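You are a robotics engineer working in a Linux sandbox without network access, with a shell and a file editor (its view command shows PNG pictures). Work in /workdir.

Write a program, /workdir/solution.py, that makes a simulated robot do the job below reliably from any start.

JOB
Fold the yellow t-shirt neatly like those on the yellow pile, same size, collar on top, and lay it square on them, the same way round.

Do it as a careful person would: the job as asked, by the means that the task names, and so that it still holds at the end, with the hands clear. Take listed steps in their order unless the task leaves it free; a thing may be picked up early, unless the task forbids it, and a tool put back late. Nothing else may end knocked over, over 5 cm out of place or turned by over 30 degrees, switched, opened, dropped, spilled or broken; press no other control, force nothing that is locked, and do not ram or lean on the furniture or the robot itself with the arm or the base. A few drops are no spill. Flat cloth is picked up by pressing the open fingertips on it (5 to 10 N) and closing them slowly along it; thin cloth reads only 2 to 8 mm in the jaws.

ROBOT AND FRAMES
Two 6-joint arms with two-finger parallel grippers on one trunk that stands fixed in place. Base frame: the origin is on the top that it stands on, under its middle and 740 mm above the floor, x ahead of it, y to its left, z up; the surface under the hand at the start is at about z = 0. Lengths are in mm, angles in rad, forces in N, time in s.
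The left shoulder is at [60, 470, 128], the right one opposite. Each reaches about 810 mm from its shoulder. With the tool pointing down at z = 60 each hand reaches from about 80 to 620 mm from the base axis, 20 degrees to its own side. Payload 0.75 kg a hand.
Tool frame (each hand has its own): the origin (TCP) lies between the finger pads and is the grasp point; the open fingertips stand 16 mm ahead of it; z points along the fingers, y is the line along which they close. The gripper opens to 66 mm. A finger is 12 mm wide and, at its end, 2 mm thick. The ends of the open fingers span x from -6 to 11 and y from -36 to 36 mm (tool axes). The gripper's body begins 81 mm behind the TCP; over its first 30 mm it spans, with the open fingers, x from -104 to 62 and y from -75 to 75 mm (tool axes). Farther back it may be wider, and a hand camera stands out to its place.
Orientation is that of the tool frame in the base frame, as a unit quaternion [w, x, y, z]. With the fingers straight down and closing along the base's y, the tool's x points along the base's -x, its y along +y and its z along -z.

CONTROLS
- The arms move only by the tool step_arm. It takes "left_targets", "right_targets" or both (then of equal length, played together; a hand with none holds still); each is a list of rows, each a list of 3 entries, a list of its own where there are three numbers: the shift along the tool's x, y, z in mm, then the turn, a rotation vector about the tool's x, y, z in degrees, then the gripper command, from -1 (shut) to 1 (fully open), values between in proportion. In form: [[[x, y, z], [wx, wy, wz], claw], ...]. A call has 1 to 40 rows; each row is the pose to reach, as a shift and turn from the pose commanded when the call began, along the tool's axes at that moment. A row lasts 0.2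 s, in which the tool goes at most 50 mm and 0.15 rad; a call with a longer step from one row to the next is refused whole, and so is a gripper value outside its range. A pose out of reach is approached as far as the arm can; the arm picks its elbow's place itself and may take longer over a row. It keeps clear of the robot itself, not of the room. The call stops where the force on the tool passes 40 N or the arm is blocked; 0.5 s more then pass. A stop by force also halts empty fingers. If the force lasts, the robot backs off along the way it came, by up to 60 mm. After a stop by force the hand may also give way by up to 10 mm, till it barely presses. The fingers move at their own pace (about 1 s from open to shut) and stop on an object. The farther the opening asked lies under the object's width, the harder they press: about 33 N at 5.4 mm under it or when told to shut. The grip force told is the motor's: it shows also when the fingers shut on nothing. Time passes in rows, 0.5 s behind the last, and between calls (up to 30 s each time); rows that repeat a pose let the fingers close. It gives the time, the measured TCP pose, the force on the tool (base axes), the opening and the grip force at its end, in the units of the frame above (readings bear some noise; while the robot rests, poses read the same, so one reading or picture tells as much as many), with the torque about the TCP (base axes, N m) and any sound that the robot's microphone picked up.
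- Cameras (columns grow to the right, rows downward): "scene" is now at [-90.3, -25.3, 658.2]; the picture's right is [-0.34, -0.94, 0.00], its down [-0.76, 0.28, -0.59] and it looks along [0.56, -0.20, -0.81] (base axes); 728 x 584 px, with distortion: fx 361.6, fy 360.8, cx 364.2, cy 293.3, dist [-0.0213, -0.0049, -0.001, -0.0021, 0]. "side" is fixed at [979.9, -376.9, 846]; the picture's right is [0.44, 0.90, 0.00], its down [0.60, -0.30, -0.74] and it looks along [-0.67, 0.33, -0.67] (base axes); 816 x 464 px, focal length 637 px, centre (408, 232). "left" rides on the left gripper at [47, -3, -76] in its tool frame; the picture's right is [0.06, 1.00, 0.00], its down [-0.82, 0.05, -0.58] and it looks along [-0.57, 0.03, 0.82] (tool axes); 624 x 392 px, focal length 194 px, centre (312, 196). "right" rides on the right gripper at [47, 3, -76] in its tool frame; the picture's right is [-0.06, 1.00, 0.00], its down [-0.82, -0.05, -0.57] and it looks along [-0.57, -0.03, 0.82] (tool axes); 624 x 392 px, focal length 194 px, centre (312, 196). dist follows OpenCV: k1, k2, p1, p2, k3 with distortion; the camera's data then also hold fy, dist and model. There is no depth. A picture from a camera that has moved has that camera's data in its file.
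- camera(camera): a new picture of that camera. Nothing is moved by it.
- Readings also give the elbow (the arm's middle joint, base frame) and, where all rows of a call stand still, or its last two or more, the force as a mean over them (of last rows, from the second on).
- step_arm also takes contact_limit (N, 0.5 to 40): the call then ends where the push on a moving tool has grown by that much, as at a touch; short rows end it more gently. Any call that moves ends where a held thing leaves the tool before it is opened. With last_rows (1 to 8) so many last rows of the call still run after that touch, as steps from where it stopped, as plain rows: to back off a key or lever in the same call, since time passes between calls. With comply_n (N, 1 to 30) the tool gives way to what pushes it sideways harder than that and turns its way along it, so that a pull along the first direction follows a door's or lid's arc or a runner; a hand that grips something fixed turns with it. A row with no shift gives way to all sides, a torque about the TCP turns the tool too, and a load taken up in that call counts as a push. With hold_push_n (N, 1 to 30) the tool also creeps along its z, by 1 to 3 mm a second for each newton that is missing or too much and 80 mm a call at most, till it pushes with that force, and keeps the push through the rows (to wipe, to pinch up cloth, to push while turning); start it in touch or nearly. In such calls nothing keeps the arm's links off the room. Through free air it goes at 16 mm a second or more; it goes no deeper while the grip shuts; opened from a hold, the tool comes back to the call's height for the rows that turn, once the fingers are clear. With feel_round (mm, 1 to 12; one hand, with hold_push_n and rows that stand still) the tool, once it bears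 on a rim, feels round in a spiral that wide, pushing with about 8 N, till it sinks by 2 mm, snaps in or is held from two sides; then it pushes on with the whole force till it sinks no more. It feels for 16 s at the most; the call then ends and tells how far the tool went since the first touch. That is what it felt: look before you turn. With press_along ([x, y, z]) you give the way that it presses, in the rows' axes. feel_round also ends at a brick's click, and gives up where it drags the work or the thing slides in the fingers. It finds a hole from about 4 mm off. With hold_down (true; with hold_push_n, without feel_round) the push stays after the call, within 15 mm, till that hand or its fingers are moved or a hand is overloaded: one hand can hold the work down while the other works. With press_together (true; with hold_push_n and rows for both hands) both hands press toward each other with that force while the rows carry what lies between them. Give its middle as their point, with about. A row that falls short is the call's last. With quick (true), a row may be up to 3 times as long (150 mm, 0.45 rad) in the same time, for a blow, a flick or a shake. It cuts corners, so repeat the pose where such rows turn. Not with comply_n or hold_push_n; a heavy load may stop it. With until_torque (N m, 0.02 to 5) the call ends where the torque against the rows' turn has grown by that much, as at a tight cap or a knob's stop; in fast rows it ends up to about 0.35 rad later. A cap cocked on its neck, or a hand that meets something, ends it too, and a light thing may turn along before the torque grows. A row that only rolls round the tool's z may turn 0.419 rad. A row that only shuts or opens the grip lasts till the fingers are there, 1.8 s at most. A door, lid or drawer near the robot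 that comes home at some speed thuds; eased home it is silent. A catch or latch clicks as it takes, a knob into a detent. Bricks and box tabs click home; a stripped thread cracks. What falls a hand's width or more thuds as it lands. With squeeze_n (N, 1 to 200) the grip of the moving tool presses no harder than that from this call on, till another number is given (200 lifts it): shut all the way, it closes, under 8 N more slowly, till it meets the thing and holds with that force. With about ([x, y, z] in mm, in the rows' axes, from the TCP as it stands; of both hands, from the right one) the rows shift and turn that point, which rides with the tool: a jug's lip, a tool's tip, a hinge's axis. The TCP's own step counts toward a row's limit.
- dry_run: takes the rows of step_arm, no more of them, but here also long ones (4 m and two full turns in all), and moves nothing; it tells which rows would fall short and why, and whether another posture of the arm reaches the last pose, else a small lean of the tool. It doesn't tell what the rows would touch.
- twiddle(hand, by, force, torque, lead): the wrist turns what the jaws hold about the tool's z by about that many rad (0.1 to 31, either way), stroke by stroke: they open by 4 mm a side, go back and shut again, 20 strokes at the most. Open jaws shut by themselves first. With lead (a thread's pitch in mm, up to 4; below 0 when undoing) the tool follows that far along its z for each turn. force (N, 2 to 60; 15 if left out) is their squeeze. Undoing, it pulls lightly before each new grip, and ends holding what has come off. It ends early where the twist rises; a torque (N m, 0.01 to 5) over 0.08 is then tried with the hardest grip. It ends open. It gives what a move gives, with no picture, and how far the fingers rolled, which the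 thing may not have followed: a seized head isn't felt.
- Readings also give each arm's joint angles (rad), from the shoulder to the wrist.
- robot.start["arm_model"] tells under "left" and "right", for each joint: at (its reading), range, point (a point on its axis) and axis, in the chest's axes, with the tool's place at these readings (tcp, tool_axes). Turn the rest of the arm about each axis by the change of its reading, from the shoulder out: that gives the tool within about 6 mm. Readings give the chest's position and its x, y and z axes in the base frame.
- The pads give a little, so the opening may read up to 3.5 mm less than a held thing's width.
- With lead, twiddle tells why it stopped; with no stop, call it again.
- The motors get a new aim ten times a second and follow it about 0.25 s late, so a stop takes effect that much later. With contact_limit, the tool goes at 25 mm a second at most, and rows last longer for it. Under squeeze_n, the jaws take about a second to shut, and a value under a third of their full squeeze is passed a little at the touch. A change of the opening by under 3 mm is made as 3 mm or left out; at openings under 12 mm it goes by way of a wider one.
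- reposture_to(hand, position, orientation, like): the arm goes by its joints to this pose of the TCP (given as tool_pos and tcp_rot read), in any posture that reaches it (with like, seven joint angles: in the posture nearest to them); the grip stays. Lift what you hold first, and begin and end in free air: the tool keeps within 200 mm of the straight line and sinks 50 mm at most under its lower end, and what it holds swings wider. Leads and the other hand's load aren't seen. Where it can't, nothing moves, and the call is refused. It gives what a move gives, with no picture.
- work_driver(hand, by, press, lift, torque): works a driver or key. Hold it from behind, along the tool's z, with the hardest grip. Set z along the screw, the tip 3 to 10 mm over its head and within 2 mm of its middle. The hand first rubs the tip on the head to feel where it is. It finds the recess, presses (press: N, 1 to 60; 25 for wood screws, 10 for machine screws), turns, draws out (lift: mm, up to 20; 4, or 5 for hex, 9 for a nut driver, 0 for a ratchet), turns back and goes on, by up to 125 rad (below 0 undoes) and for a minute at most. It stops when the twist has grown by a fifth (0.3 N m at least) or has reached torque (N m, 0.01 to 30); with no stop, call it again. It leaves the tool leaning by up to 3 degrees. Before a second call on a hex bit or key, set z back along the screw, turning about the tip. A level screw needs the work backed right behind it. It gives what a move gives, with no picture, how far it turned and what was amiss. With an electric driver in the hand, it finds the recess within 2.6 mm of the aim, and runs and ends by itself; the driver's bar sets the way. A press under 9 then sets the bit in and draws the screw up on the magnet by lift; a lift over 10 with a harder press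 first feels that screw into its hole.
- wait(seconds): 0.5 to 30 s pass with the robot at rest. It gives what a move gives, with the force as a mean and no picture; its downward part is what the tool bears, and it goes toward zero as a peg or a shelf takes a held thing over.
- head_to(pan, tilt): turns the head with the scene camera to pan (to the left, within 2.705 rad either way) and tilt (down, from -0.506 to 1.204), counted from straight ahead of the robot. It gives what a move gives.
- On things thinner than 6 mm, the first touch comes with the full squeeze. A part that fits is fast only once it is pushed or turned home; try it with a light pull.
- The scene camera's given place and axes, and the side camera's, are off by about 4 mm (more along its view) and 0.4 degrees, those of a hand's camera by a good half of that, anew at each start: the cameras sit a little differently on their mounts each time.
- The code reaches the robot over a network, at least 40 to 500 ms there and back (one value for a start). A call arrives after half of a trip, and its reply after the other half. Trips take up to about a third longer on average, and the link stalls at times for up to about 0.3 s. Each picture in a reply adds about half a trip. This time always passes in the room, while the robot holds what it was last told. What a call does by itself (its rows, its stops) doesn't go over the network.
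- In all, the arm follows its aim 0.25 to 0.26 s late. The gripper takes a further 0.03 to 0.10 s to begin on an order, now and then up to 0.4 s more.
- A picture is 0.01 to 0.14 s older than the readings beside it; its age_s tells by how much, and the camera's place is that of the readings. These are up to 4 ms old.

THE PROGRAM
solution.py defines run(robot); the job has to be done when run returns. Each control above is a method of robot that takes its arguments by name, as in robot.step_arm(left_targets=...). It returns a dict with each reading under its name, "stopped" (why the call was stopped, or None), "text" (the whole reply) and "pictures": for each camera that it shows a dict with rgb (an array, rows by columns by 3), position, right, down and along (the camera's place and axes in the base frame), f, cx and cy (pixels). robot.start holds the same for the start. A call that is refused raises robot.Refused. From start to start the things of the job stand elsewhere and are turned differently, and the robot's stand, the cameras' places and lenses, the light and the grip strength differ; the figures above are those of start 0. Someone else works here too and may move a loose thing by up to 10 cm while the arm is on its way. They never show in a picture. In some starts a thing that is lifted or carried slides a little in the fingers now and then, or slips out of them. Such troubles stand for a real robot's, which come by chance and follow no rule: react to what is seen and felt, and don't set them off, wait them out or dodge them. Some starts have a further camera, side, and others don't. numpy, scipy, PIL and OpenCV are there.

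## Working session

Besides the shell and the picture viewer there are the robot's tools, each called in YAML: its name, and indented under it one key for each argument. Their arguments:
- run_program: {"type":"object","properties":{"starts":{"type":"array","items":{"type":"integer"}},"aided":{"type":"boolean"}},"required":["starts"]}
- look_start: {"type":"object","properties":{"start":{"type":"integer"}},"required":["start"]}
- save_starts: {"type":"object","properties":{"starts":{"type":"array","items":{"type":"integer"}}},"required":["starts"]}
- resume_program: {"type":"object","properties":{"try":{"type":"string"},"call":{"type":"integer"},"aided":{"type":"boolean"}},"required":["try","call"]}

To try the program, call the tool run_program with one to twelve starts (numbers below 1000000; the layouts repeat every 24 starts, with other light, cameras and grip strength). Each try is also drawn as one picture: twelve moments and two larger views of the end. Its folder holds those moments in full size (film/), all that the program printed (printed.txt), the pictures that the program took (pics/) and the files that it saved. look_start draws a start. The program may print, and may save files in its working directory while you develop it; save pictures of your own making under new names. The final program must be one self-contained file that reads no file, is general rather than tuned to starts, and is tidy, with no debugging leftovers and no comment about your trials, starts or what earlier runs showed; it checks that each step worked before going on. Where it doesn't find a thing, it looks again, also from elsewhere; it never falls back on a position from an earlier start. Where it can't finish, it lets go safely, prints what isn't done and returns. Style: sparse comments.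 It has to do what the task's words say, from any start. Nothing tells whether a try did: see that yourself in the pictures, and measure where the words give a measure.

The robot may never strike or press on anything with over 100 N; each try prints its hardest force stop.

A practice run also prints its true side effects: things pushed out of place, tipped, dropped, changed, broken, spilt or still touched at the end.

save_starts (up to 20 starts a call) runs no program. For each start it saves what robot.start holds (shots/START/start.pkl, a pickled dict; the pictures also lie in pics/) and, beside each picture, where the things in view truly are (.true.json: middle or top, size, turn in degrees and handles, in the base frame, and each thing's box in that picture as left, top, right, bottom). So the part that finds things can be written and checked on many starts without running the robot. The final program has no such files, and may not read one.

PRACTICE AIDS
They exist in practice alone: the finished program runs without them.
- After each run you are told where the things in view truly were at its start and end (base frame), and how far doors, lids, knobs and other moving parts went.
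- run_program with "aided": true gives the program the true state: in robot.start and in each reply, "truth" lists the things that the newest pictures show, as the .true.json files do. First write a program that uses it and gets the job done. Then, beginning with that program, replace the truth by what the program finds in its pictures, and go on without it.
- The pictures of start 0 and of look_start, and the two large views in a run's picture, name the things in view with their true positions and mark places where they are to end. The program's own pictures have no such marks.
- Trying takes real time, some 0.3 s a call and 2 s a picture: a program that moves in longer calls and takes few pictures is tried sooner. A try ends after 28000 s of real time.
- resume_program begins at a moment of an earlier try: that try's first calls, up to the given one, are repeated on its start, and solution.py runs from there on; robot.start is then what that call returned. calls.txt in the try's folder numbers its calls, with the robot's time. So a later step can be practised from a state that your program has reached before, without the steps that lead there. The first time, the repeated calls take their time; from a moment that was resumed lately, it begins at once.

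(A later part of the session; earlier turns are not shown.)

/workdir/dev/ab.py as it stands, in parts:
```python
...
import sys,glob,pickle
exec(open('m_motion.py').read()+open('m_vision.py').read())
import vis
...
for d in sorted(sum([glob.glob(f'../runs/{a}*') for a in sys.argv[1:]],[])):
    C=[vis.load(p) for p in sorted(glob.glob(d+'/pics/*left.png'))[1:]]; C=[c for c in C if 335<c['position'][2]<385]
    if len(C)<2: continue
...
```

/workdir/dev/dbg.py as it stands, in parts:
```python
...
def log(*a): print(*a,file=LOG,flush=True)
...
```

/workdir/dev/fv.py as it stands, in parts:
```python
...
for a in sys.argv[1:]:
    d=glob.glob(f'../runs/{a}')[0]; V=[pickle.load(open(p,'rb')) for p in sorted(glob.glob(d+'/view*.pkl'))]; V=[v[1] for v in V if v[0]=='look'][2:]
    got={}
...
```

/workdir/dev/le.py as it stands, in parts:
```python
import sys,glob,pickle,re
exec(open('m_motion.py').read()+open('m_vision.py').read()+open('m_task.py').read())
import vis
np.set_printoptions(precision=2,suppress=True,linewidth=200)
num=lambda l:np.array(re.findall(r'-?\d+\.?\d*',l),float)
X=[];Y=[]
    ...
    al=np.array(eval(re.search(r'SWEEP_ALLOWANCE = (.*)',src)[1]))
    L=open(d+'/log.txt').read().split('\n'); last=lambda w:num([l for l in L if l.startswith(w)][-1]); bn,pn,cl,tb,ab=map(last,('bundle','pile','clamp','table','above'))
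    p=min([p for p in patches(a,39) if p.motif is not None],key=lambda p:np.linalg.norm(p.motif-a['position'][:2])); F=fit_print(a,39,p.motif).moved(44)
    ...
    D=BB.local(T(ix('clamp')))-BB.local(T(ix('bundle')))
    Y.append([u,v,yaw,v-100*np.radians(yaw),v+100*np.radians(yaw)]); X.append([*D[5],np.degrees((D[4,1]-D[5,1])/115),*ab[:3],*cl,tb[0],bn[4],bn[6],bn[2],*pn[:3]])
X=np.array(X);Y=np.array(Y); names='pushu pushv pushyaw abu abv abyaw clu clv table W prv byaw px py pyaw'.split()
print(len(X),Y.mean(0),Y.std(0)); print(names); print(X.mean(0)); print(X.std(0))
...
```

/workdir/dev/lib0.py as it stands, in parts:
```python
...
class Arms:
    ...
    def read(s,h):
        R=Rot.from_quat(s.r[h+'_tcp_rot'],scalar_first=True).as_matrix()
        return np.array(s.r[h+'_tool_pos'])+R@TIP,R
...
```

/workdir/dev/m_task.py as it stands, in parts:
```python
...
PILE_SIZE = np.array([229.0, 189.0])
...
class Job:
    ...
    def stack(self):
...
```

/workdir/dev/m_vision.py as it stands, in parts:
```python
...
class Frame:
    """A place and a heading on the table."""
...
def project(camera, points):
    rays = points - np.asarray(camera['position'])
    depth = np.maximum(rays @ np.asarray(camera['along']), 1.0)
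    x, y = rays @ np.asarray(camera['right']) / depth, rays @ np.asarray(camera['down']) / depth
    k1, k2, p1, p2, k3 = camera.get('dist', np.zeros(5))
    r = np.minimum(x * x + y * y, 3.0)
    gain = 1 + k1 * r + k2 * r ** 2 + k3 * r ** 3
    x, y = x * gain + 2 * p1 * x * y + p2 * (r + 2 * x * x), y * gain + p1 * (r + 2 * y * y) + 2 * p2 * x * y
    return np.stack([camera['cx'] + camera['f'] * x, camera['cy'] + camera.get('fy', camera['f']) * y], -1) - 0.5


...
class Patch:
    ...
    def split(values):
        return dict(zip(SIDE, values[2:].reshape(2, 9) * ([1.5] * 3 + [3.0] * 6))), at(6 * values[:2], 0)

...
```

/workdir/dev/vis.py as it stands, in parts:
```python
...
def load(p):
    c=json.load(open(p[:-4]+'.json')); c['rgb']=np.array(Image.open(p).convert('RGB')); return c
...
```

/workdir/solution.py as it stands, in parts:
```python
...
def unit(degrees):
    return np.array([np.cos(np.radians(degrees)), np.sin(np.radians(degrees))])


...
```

View /workdir/tmp/b.png

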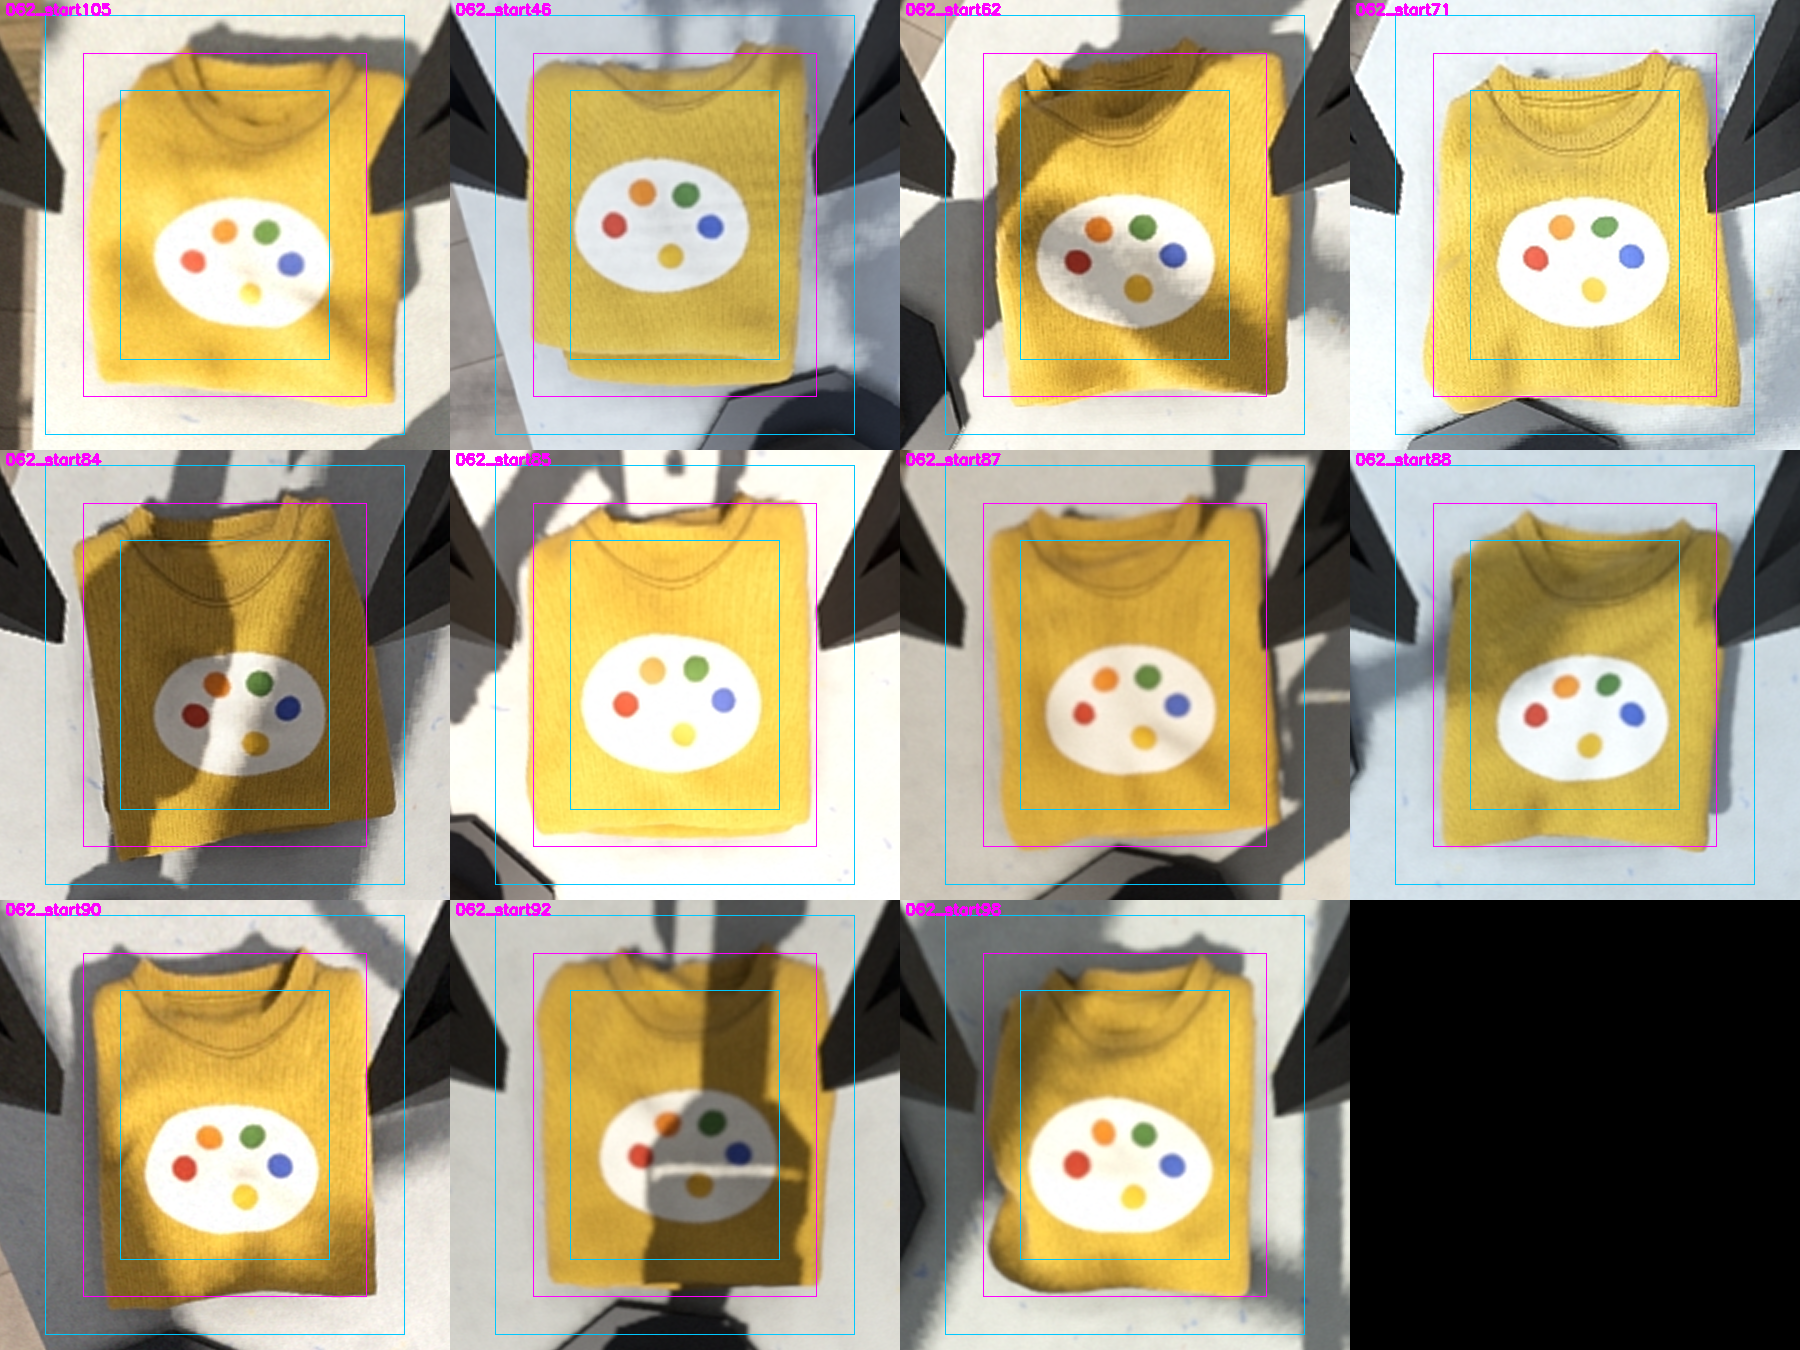

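```bash
cd /workdir/dev; cat > lf.py <<'E'
import sys,glob,pickle,re
exec(open('m_motion.py').read()+open('m_vision.py').read()+open('m_task.py').read())
import vis
ims=[]
for d in sorted(glob.glob('../runs/062*')):
    N=[p for p in sorted(glob.glob(d+'/pics/*left.png'))[1:] if vis.load(p)['position'][2]<130]
    if not N: continue
    c=vis.load(N[-1]); im=np.ascontiguousarray(c['rgb'][...,::-1]); cv2.putText(im,d[8:],(5,20),0,0.7,(255,0,255),2); ims.append(im); print(d,N[-1],c['position'])
while len(ims)%3: ims.append(ims[0]*0)
cv2.imwrite('../tmp/a.png',np.vstack([np.hstack(ims[i:i+3]) for i in range(0,len(ims),3)]))
E
python3 lf.py
```

```text
../runs/062_start105 ../runs/062_start105/pics/106_left.png [270.9, 84.6, 71.5]
../runs/062_start46 ../runs/062_start46/pics/103_left.png [275.4, 71.6, 77.7]
../runs/062_start62 ../runs/062_start62/pics/104_left.png [272.8, 37.6, 68.2]
../runs/062_start71 ../runs/062_start71/pics/105_left.png [273.6, 72.9, 73.6]
../runs/062_start84 ../runs/062_start84/pics/104_left.png [244.3, 67.9, 59.1]
../runs/062_start85 ../runs/062_start85/pics/103_left.png [267.9, -29.0, 74.6]
../runs/062_start87 ../runs/062_start87/pics/105_left.png [264.4, 70.6, 68.7]
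../runs/062_start88 ../runs/062_start88/pics/106_left.png [272.0, -41.8, 70.9]
../runs/062_start90 ../runs/062_start90/pics/105_left.png [263.9, 8.8, 66.1]
../runs/062_start92 ../runs/062_start92/pics/106_left.png [262.8, 75.2, 70.2]
../runs/062_start98 ../runs/062_start98/pics/108_left.png [280.7, -45.6, 70.0]
```

View /workdir/tmp/a.png

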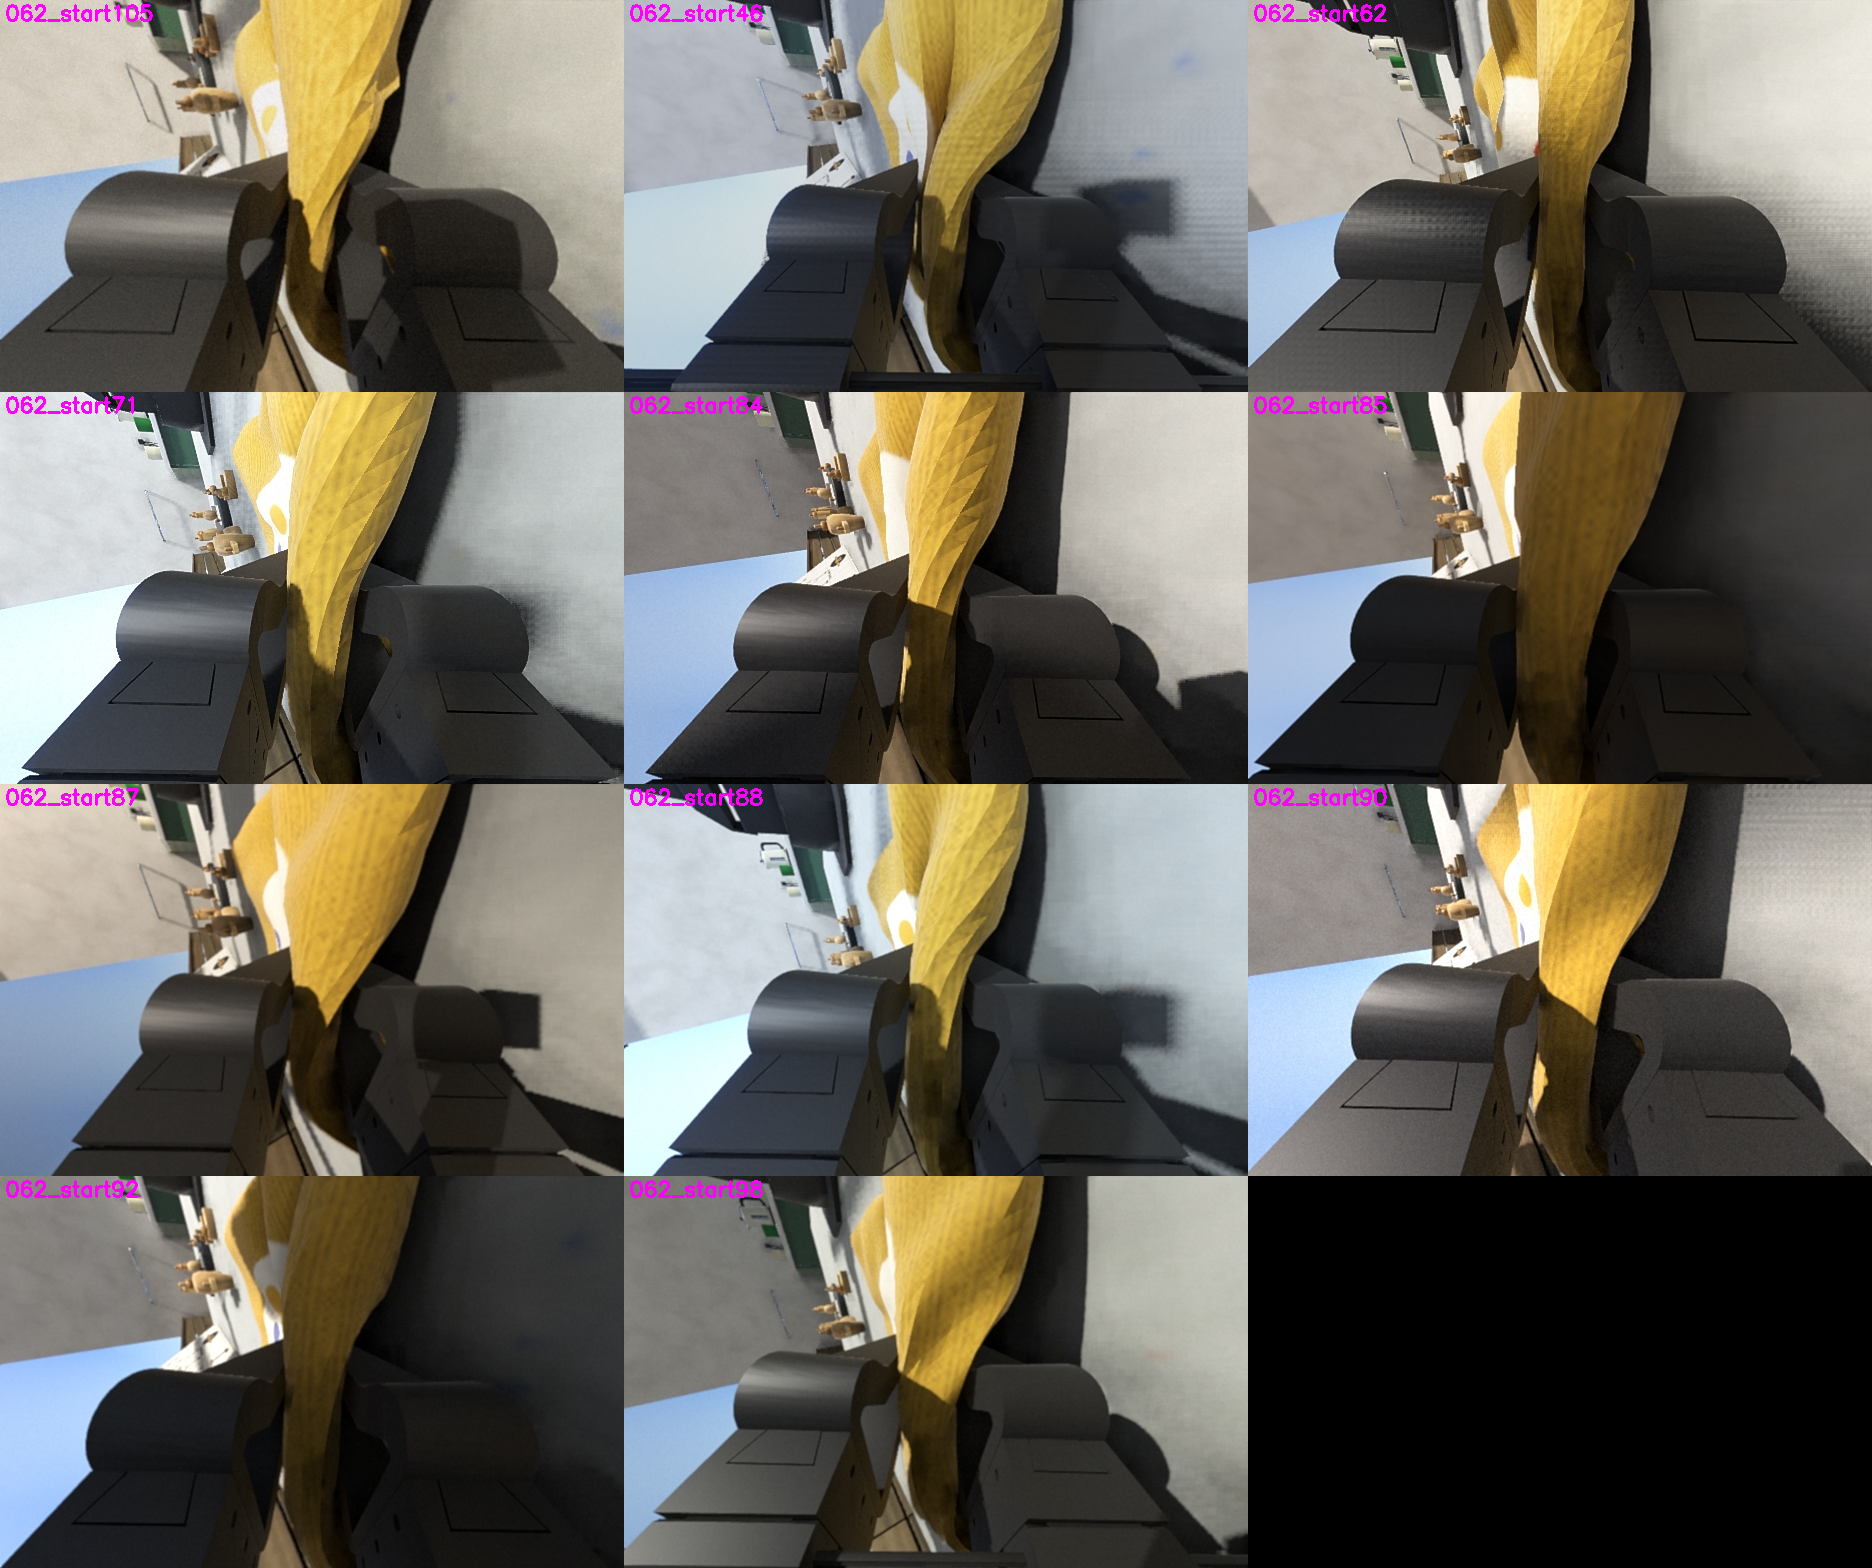

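```bash
cd /workdir/dev; sed -e "s/X.append(\[\*D\[5\],/pu=last('pushed'); X.append([*pu,pu[1]-100*np.radians(pu[2]),*D[5],/; s/names='pushu/names='mu mv myaw mnear pushu/" le.py > le2.py; python3 le2.py 062; cat ld.py
cat > lg2.py <<'E'
import sys,glob,pickle,re
exec(open('m_motion.py').read()+open('m_vision.py').read()+open('m_task.py').read())
import vis
num=lambda l:np.array(re.findall(r'-?\d+\.?\d*',l),float)
ims=[]
for d in sorted(glob.glob('../runs/062*')):
    L=open(d+'/log.txt').read().split('\n')
    if not any(l.startswith('pushed') for l in L): continue
    last=lambda w:num([l for l in L if l.startswith(w)][-1]); bn=last('bundle'); B=Frame(bn[:2],bn[2])
    V=[pickle.load(open(p,'rb')) for p in sorted(glob.glob(d+'/view*.pkl'))]
    c=[v[1] for v in V if v[0]=='stack'][-1]
    g=np.stack(np.meshgrid(np.arange(150,-150,-2/3),np.arange(150,-150,-2/3),indexing='ij'),-1); P=B.origin+g@B.axes
    px=project(c,np.dstack([P,np.full(g.shape[:2],20.)])).astype(np.float32)
    im=np.ascontiguousarray(cv2.remap(c['rgb'],px,None,cv2.INTER_CUBIC)[...,::-1])
    a=(225-1.5*bn[3:5][::-1]/2).astype(int); cv2.rectangle(im,tuple(map(int,a)),tuple(map(int,450-a)),(255,0,255),1)
    cv2.putText(im,d[8:],(5,20),0,0.7,(255,0,255),2); ims.append(im)
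while len(ims)%4: ims.append(ims[0]*0)
cv2.imwrite('../tmp/a.png',np.vstack([np.hstack(ims[i:i+4]) for i in range(0,len(ims),4)]))
E
python3 lg2.py
```

```text
11 [ 8.52 -1.16 -1.04  0.66 -2.97] [ 4.86  6.63  4.45 11.88  8.19]
['mu', 'mv', 'myaw', 'mnear', 'pushu', 'pushv', 'pushyaw', 'abu', 'abv', 'abyaw', 'clu', 'clv', 'table', 'W', 'prv', 'byaw', 'px', 'py', 'pyaw']
[ -1.66  -0.98   0.21  -1.35  -3.53  -8.33   5.63   0.25  -2.94   0.07  -7.81  12.24   1.86 181.64  -3.63  16.97 288.59 412.45   9.15]
[  1.84   1.48   0.79   2.37   1.7    2.11   1.11   3.51   3.02   0.29   3.35   1.6    2.02   7.44   2.16   1.41  37.6  119.47  17.45]
u [ 15. -17. -10.  -5.  22.  -9.   5. -38. -47.  41.  41.  19. -26.  30.  -0.  20.  15.  13.  23.]
    ['clu'] 5.3 [ 0.6  13.18]
    ['clu', 'pyaw'] 5.3 [ 1.12  0.18 15.59]
    ['clu', 'pyaw', 'mu'] 5.2 [ 1.19  0.21  0.86 17.3 ]
v [ 23.  64. -22.  53.  31.  66. -35.  53. -26. -32.  23. -17.  61. -19.  15. -55. -47. -19. -14.]
    ['mv'] 5.8 [2.88 1.66]
    ['mv', 'abyaw'] 5.8 [ 2.74 -5.55  1.94]
    ['mv', 'abyaw', 'mu'] 5.9 [ 2.24 -9.42  1.05  3.47]
yaw [-85. -40.  72. -67. -63. -37.  24. -16.   9. -51.   3. -51. -16. -36.  21.  52.  34.  11.   3.]
    ['mu'] 3.1 [-2.06 -4.47]
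    ['mu', 'byaw'] 2.7 [ -1.86   0.99 -20.95]
    ['mu', 'byaw', 'pushyaw'] 2.1 [ -2.34   1.12  -1.5  -15.44]
near [ 69.  62. -59.  74.  58.  61. -35.  39. -20.  16.  11.  23.  45.  13.  -5. -64. -49. -18. -10.]
    ['mnear'] 9.4 [3.68 5.62]
    ['mnear', 'clu'] 9.5 [ 3.8  -0.32  3.29]
    ['mnear', 'clu', 'prv'] 9.7 [ 3.82 -0.34 -0.45  1.48]
far [-62.  14.  51. -21. -35.  19.  -5.  28. -12. -74.  21. -62.  34. -50.  32.   5.  -6.  -5.  -9.]
    ['abyaw'] 6.7 [-21.22  -1.43]
    ['abyaw', 'clu'] 5.9 [-24.86   1.11   7.47]
    ['abyaw', 'clu', 'pyaw'] 5.4 [-26.83   1.57   0.15   9.93]
# true centre / neck per phase of the laying, against the pose seen from above after the sweep
import sys,glob,pickle,re
exec(open('m_motion.py').read()+open('m_vision.py').read())
import vis
np.set_printoptions(precision=1,suppress=True,linewidth=200)
num=lambda l:np.array(re.findall(r'-?\d+\.?\d*',l),float)
R=[];ims=[];X=[];E=[]
for d in sorted(sum([glob.glob(f'../runs/{a}*') for a in sys.argv[1:]],[])):
    N=[p for p in sorted(glob.glob(d+'/pics/*left.png'))[1:] if 335<vis.load(p)['position'][2]<385]
    if len(N)<2: continue
    a,b=vis.load(N[0]),vis.load(N[1]); S=sorted(glob.glob(d+'/pics/*scene.png'))
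    s1=vis.load([s for s in S if s<N[1]][-1])
    L=open(d+'/log.txt').read().split('\n'); last=lambda w:num([l for l in L if l.startswith(w)][-1]); bn,pn,cl,tb=map(last,('bundle','pile','clamp','table'))
    p=min([p for p in patches(a,39) if p.motif is not None],key=lambda p:np.linalg.norm(p.motif-a['position'][:2])); F=fit_print(a,39,p.motif).moved(44)
    P,ps=min(patches(a,30),key=lambda p:np.linalg.norm(p.middle-F.origin)).box(F.yaw)
    q=min(patches(b,54),key=lambda p:np.linalg.norm(p.middle-F.origin)); B,s=q.box(F.yaw); M=fit_print(b,54,q.motif)
    G=Frame(pn[:2],pn[2]); BB=Frame(bn[:2],bn[2])
    g=np.arange(150,-150,-1/.85); U,W=np.meshgrid(g,g,indexing='ij'); XY=G.origin+np.dstack([U,W])@G.axes
    im=cv2.remap(s1['rgb'],project(s1,np.dstack([XY,np.full(U.shape,58.)])).astype(np.float32),None,cv2.INTER_CUBIC); k=lambda u,v:(int((150-v)*.85),int((150-u)*.85))
    cv2.rectangle(im,k(114.5,94.5),k(-114.5,-94.5),(255,0,255),1)
    yaw=(B.yaw-P.yaw+M.yaw-F.yaw)/2; near=P.local(B.origin)[1]-100*np.radians(yaw)
    cv2.putText(im,d[9:].replace('start','')+' %.0f'%near,(5,14),0,.5,(255,0,255),2); ims.append((near,im))
    T=lambda k:[num(l)[:18].reshape(-1,3) for l in L[:k] if l.strip().startswith('T [')][-1][:,:2]
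    sm=[i for i,l in enumerate(L) if l.startswith('smooth')]; T0=BB.local(T(max(i for i,l in enumerate(L) if l.startswith('bundle'))))
    D=np.array([G.local(T(i))-T0 for i in sm[:10]+[sm[9]+2]])
    R.append(np.c_[D[:,5],D[:,4,1]]); X.append([near,P.local(B.origin)[1],yaw,*cl,tb[0],bn[4],bn[6],*pn[:3]])
    E.append([num(L[i].split('|')[1])[3:6] for i in sm[:9]])
R=np.array(R);X=np.array(X);E=np.array(E); cc=lambda A:(100*np.array([np.corrcoef(X[:,0],c)[0,1] for c in A.T])).round().astype(int)
for j,n in enumerate(('cu','cv','neckv')): print(n,'mean',R[:,:,j].mean(0),'\n   sd',R[:,:,j].std(0),'\n   corr',cc(R[:,:,j]))
print('near v yaw clampu clampv table width printv px py pyaw'); print(X.mean(0),X.std(0),cc(X),sep='\n')
for j in range(3): print('err',j,E[:,:,j].mean(0),E[:,:,j].std(0),cc(E[:,:,j]))
ims.sort(key=lambda x:x[0]); vis.sheet([i for _,i in ims[:6]+ims[-6:]],6,'/workdir/tmp/a.png')
```

View /workdir/tmp/a.png

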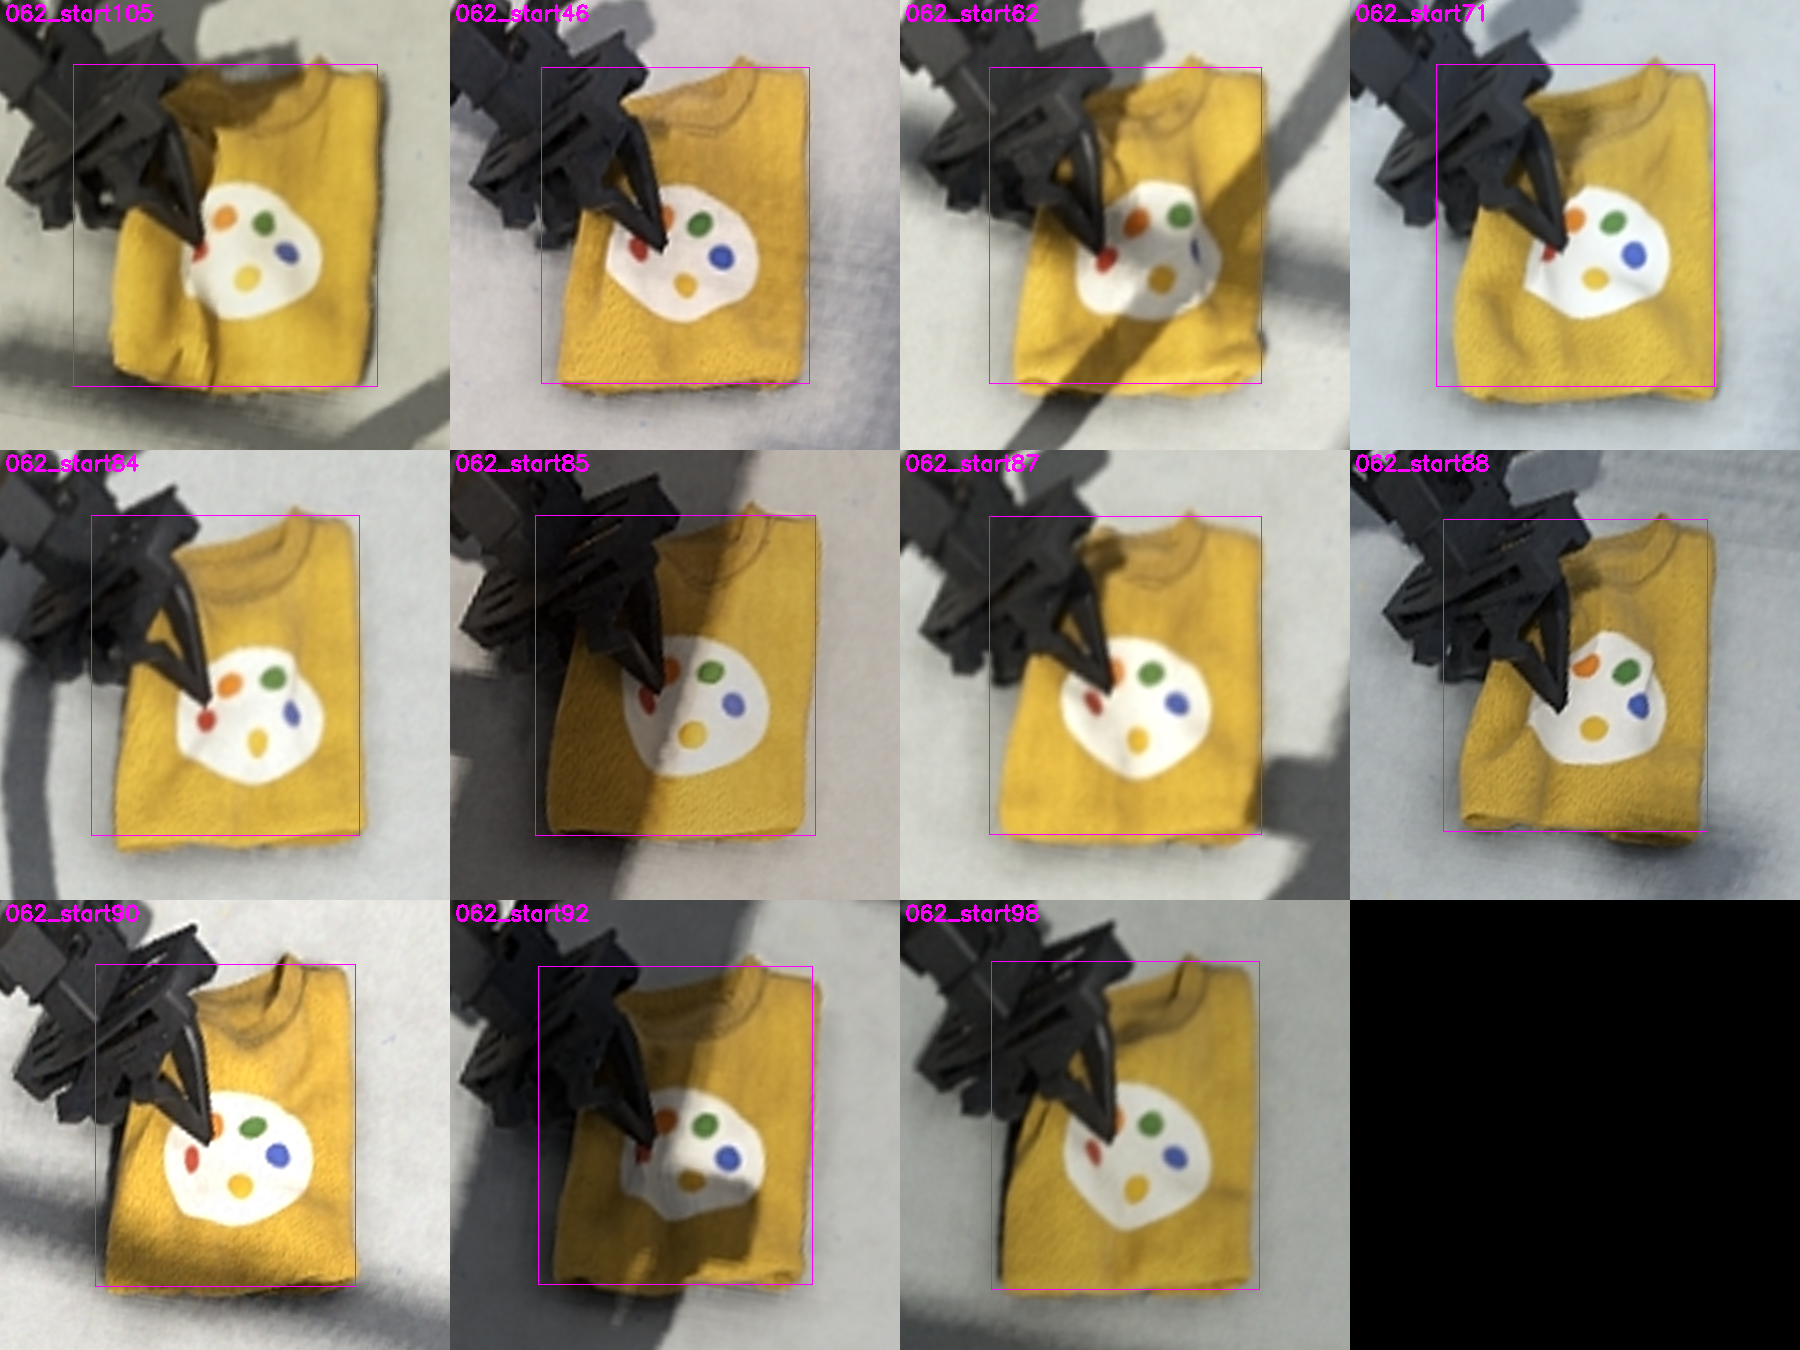

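```bash
cd /workdir/dev; python3 - <<'E'
s=open('le.py').read()
s=s.replace("X.append([*D[5],","sk=np.clip(pn[2]+5,25,36); dp=min(max(72,bn[4]/2-15)/unit(sk)[0],92); print(d[8:],'depth %.1f skew %.0f W %.0f table %.1f'%(dp,sk,bn[4],tb[0]),np.round(Y[-1],1),np.round(D[5],1),ab); X.append([dp,*D[5],").replace("names='pushu","names='depth pushu")
open('le3.py','w').write(s)
E
python3 le3.py 056 062; grep -n "depth = " ../runs/056_start72/solution.py ../runs/049_start48/solution.py ../runs/043_start24/solution.py
```

```text
056_start72 depth 81.2 skew 25 W 177 table 1.5 [11.3  9.9 -4.1 17.1  2.7] [-1.7 -5.7] [-3.3 -5.7 -0. ]
056_start73 depth 85.7 skew 25 W 185 table -0.5 [ 9.8  7.8 -3.1 13.2  2.3] [-0.8 -2.9] [ 2.5 -1.1  0.1]
056_start74 depth 91.8 skew 28 W 192 table 3.9 [11.5 12.6 -7.6 25.9 -0.7] [-0.8 -6. ] [ 1.3 -2.6 -0. ]
056_start75 depth 80.2 skew 25 W 175 table 0.8 [14.4  5.7 -9.  21.4 -9.9] [-1.9 -5.7] [-0.1 -4.4 -0.3]
056_start76 depth 81.6 skew 25 W 178 table 1.0 [11.4  3.7 -0.9  5.2  2.2] [-1.5 -4.8] [-1.9 -3.9 -0.2]
056_start77 depth 84.0 skew 31 W 174 table 2.8 [ 9.5  3.9 -4.9 12.5 -4.7] [-0.4 -5.1] [ 3.3 -1.2  0.1]
056_start78 depth 87.0 skew 25 W 188 table -0.3 [13.9  3.9 -5.9 14.2 -6.4] [ 0.7 -4.4] [-3.5 -4.5 -0.1]
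056_start79 depth 83.9 skew 25 W 182 table -2.3 [ 5.  -3.3 -1.  -1.6 -5. ] [-2.1 -7.7] [-2.2 -3.3  0. ]
056_start80 depth 91.5 skew 31 W 187 table 1.9 [ 8.8 -7.3 -0.3 -6.7 -7.9] [ -6.3 -13.7] [-2.4 -0.8 -0. ]
056_start81 depth 87.4 skew 25 W 188 table -1.2 [ 6.2  5.2 -1.9  8.5  1.9] [-5.2 -7.6] [ 3.6 -2.1  0.1]
056_start82 depth 91.4 skew 25 W 196 table 0.9 [15.9  2.6  1.5 -0.1  5.3] [-6.  -8.5] [-8.3 -7.9  0.2]
056_start83 depth 79.4 skew 25 W 169 table 3.6 [11.6  6.7 -8.  20.6 -7.3] [-1.8 -5.7] [-0.2 -3.4 -0.3]
062_start105 depth 92.0 skew 25 W 202 table 0.4 [  9.5  -9.6  -6.2   1.2 -20.4] [ -3.3 -10.5] [-1.5 -4.8  0.6]
062_start46 depth 81.9 skew 25 W 178 table 2.8 [ 5.8  9.8 -5.1 18.6  1. ] [-3.9 -6.1] [ 0.6 -1.5 -0.3]
062_start62 depth 90.2 skew 33 W 181 table 0.7 [  8.5 -10.2   1.7 -13.2  -7.2] [ -5.1 -12. ] [-6.2 -2.   0.2]
062_start71 depth 87.1 skew 28 W 184 table 4.8 [2.4 2.1 1.  0.4 3.9] [-5.9 -9.7] [ 4.9 -6.6 -0.2]
062_start84 depth 81.8 skew 25 W 178 table 1.7 [ 13.   -4.2   7.6 -17.5   9.1] [ -5.9 -10.6] [-3.7 -6.7 -0.3]
062_start85 depth 85.7 skew 25 W 185 table 2.7 [13.7  8.9 -2.5 13.3  4.5] [-0.8 -6. ] [ 1.6 -5.   0.2]
062_start87 depth 82.9 skew 25 W 180 table 0.4 [13.3 -3.   3.1 -8.3  2.3] [-4.8 -9. ] [ 2.4  0.6 -0. ]
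062_start88 depth 90.0 skew 36 W 176 table 3.2 [  6.   -0.5  -6.6  11.  -12.1] [-2.5 -8.6] [ 1.2 -1.5  0. ]
062_start90 depth 79.4 skew 25 W 173 table 0.2 [ -1.8  -8.4   3.5 -14.5  -2.2] [-3.  -6.4] [ 2.1  3.7 -0.1]
062_start92 depth 84.1 skew 25 W 182 table -1.7 [14.  -2.3 -4.1  4.9 -9.4] [-1.1 -7. ] [-3.9 -4.5  0.5]
062_start98 depth 84.4 skew 29 W 178 table 5.3 [ 9.4  4.5 -3.9 11.4 -2.3] [-2.4 -5.6] [ 5.3 -4.   0.2]
23 [ 9.69  1.68 -2.46  5.97 -2.62] [ 4.17  6.49  4.1  11.91  6.69]
['depth', 'pushu', 'pushv', 'pushyaw', 'abu', 'abv', 'abyaw', 'clu', 'clv', 'table', 'W', 'prv', 'byaw', 'px', 'py', 'pyaw']
[ 85.42  -2.89  -7.37   5.05  -0.37  -3.18   0.02  -7.43  12.09   1.42 182.13  -3.53  17.09 286.72 379.22   6.95]
[  4.07   2.06   2.57   1.39   3.43   2.54   0.23   2.96   1.9    1.96   7.58   2.62   1.57  48.42 125.46  16.1 ]
u [  6.  24.  15.  -8. -45. -53.  16.  36.  13.  -7.  21.  -2.  15.   8.  -1.   4.]
    ['abu'] 4.1 [-0.55  9.49]
    ['abu', 'clu'] 3.7 [-0.58  0.55 13.59]
    ['abu', 'clu', 'pyaw'] 3.5 [-0.71  1.08  0.15 16.36]
v [-21.  47.  72. -63.  31. -25. -31.  39.   1.  36. -11.  21. -19. -28. -28. -11.]
    ['pushv'] 4.9 [ 1.82 15.07]
    ['pushv', 'table'] 4.3 [ 1.83  1.21 13.43]
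    ['pushv', 'table', 'byaw'] 4.2 [ 2.08  1.5   1.11 -4.1 ]
yaw [ -6. -65. -48.  53. -19.   5.  -8. -15. -28. -19.  -0. -10.  25.  41.  33.   6.]
    ['pushu'] 3.4 [-1.29 -6.19]
    ['pushu', 'table'] 3.3 [-1.32 -0.5  -5.58]
    ['pushu', 'table', 'py'] 3.3 [-1.84 -0.65 -0.01 -2.35]
near [ -8.  65.  68. -66.  29. -16. -12.  30.  17.  31.  -6.  18. -26. -40. -35.  -9.]
    ['pushv'] 9.5 [ 3.15 29.21]
    ['pushv', 'table'] 8.9 [ 3.17  1.93 26.59]
    ['pushv', 'table', 'depth'] 8.6 [  3.88   1.83   0.92 -46.79]
far [-27. -23.  19.  -5.  10. -18. -39.  23. -29.  14. -11.  10.   9.  17.   8.  -5.]
    ['clu'] 7.1 [0.51 1.16]
    ['clu', 'pushu'] 6.7 [ 0.92 -1.34  0.36]
    ['clu', 'pushu', 'pushv'] 6.0 [ 0.28 -3.46  2.52  8.03]
../runs/056_start72/solution.py:231:    depth = np.maximum(rays @ np.asarray(camera['along']), 1.0)
../runs/056_start72/solution.py:292:        depth = ndimage.distance_transform_edt(parts == k) * CELL
../runs/056_start72/solution.py:497:        depth = dict.fromkeys(grips, level)
../runs/056_start72/solution.py:683:        depth = min(max(72, size[1] / 2 - 15) / unit(skew)[0], FINGER_LENGTH)
../runs/049_start48/solution.py:231:    depth = np.maximum(rays @ np.asarray(camera['along']), 1.0)
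../runs/049_start48/solution.py:292:        depth = ndimage.distance_transform_edt(parts == k) * CELL
../runs/049_start48/solution.py:497:        depth = dict.fromkeys(grips, level)
../runs/043_start24/solution.py:230:    depth = np.maximum(rays @ np.asarray(camera['along']), 1.0)
../runs/043_start24/solution.py:291:        depth = ndimage.distance_transform_edt(parts == k) * CELL
../runs/043_start24/solution.py:487:        depth = dict.fromkeys(grips, level)
```

```bash
cd /workdir/dev; grep -n "" ../runs/062_start84/calls.txt | sed -n 100,125p | cut -c1-100; ls ../runs/062_start84/pics | grep png | tail -16 | tr '\n' ' '
cat > lh.py <<'E'
import sys,glob,pickle,re
exec(open('m_motion.py').read()+open('m_vision.py').read()+open('m_task.py').read())
import vis
num=lambda l:np.array(re.findall(r'-?\d+\.?\d*',l),float)
ims=[]
K=int(sys.argv[1])
for d in sorted(glob.glob('../runs/062*')):
    L=open(d+'/log.txt').read().split('\n')
    if not any(l.startswith('pushed') for l in L): continue
    last=lambda w:num([l for l in L if l.startswith(w)][-1]); pn=last('pile'); B=Frame(pn[:2],pn[2]); sh=-last('seen')[-3:]
    N=[p for p in sorted(glob.glob(d+'/pics/*left.png'))[1:] if 335<vis.load(p)['position'][2]<385]
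    c=vis.load([s for s in sorted(glob.glob(d+'/pics/*scene.png')) if s<N[1]][K]); c['position']=np.array(c['position'])+sh
    g=np.stack(np.meshgrid(np.arange(150,-150,-2/3),np.arange(150,-150,-2/3),indexing='ij'),-1); P=B.origin+g@B.axes
    px=project(c,np.dstack([P,np.full(g.shape[:2],62.)])).astype(np.float32)
    im=np.ascontiguousarray(cv2.remap(c['rgb'],px,None,cv2.INTER_CUBIC)[...,::-1])
    a=(225-1.5*PILE_SIZE[::-1]/2).astype(int); cv2.rectangle(im,tuple(map(int,a)),tuple(map(int,450-a)),(255,0,255),1)
    cv2.putText(im,d[8:],(5,20),0,0.7,(255,0,255),2); ims.append(im)
while len(ims)%4: ims.append(ims[0]*0)
cv2.imwrite('../tmp/a.png',np.vstack([np.hstack(ims[i:i+4]) for i in range(0,len(ims),4)]))
E
python3 lh.py -1
```

```text
100:100 184.7 s step_arm
101:101 186.1 s step_arm
102:102 187.6 s step_arm
103:103 189.4 s step_arm
104:104 191.1 s step_arm
105:105 193.6 s step_arm
106:106 193.7 s camera
107:107 195.8 s step_arm
108:108 197.2 s step_arm
109:109 198.8 s step_arm
110:110 201.3 s step_arm
111:111 204.0 s step_arm
112:112 204.2 s camera
113:113 206.3 s step_arm
114:114 208.3 s step_arm
115:115 209.2 s step_arm
116:116 210.6 s step_arm
117:117 213.1 s step_arm
118:118 215.7 s step_arm
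119:119 215.9 s camera
120:120 218.4 s step_arm
073_scene.png 074_scene.png 076_scene.png 081_scene.png 083_left.png 085_scene.png 089_scene.png 103_scene.png 104_left.png 106_scene.png 107_scene.png 109_scene.png 111_scene.png 124_left.png 131_left.png 139_left.png 
```

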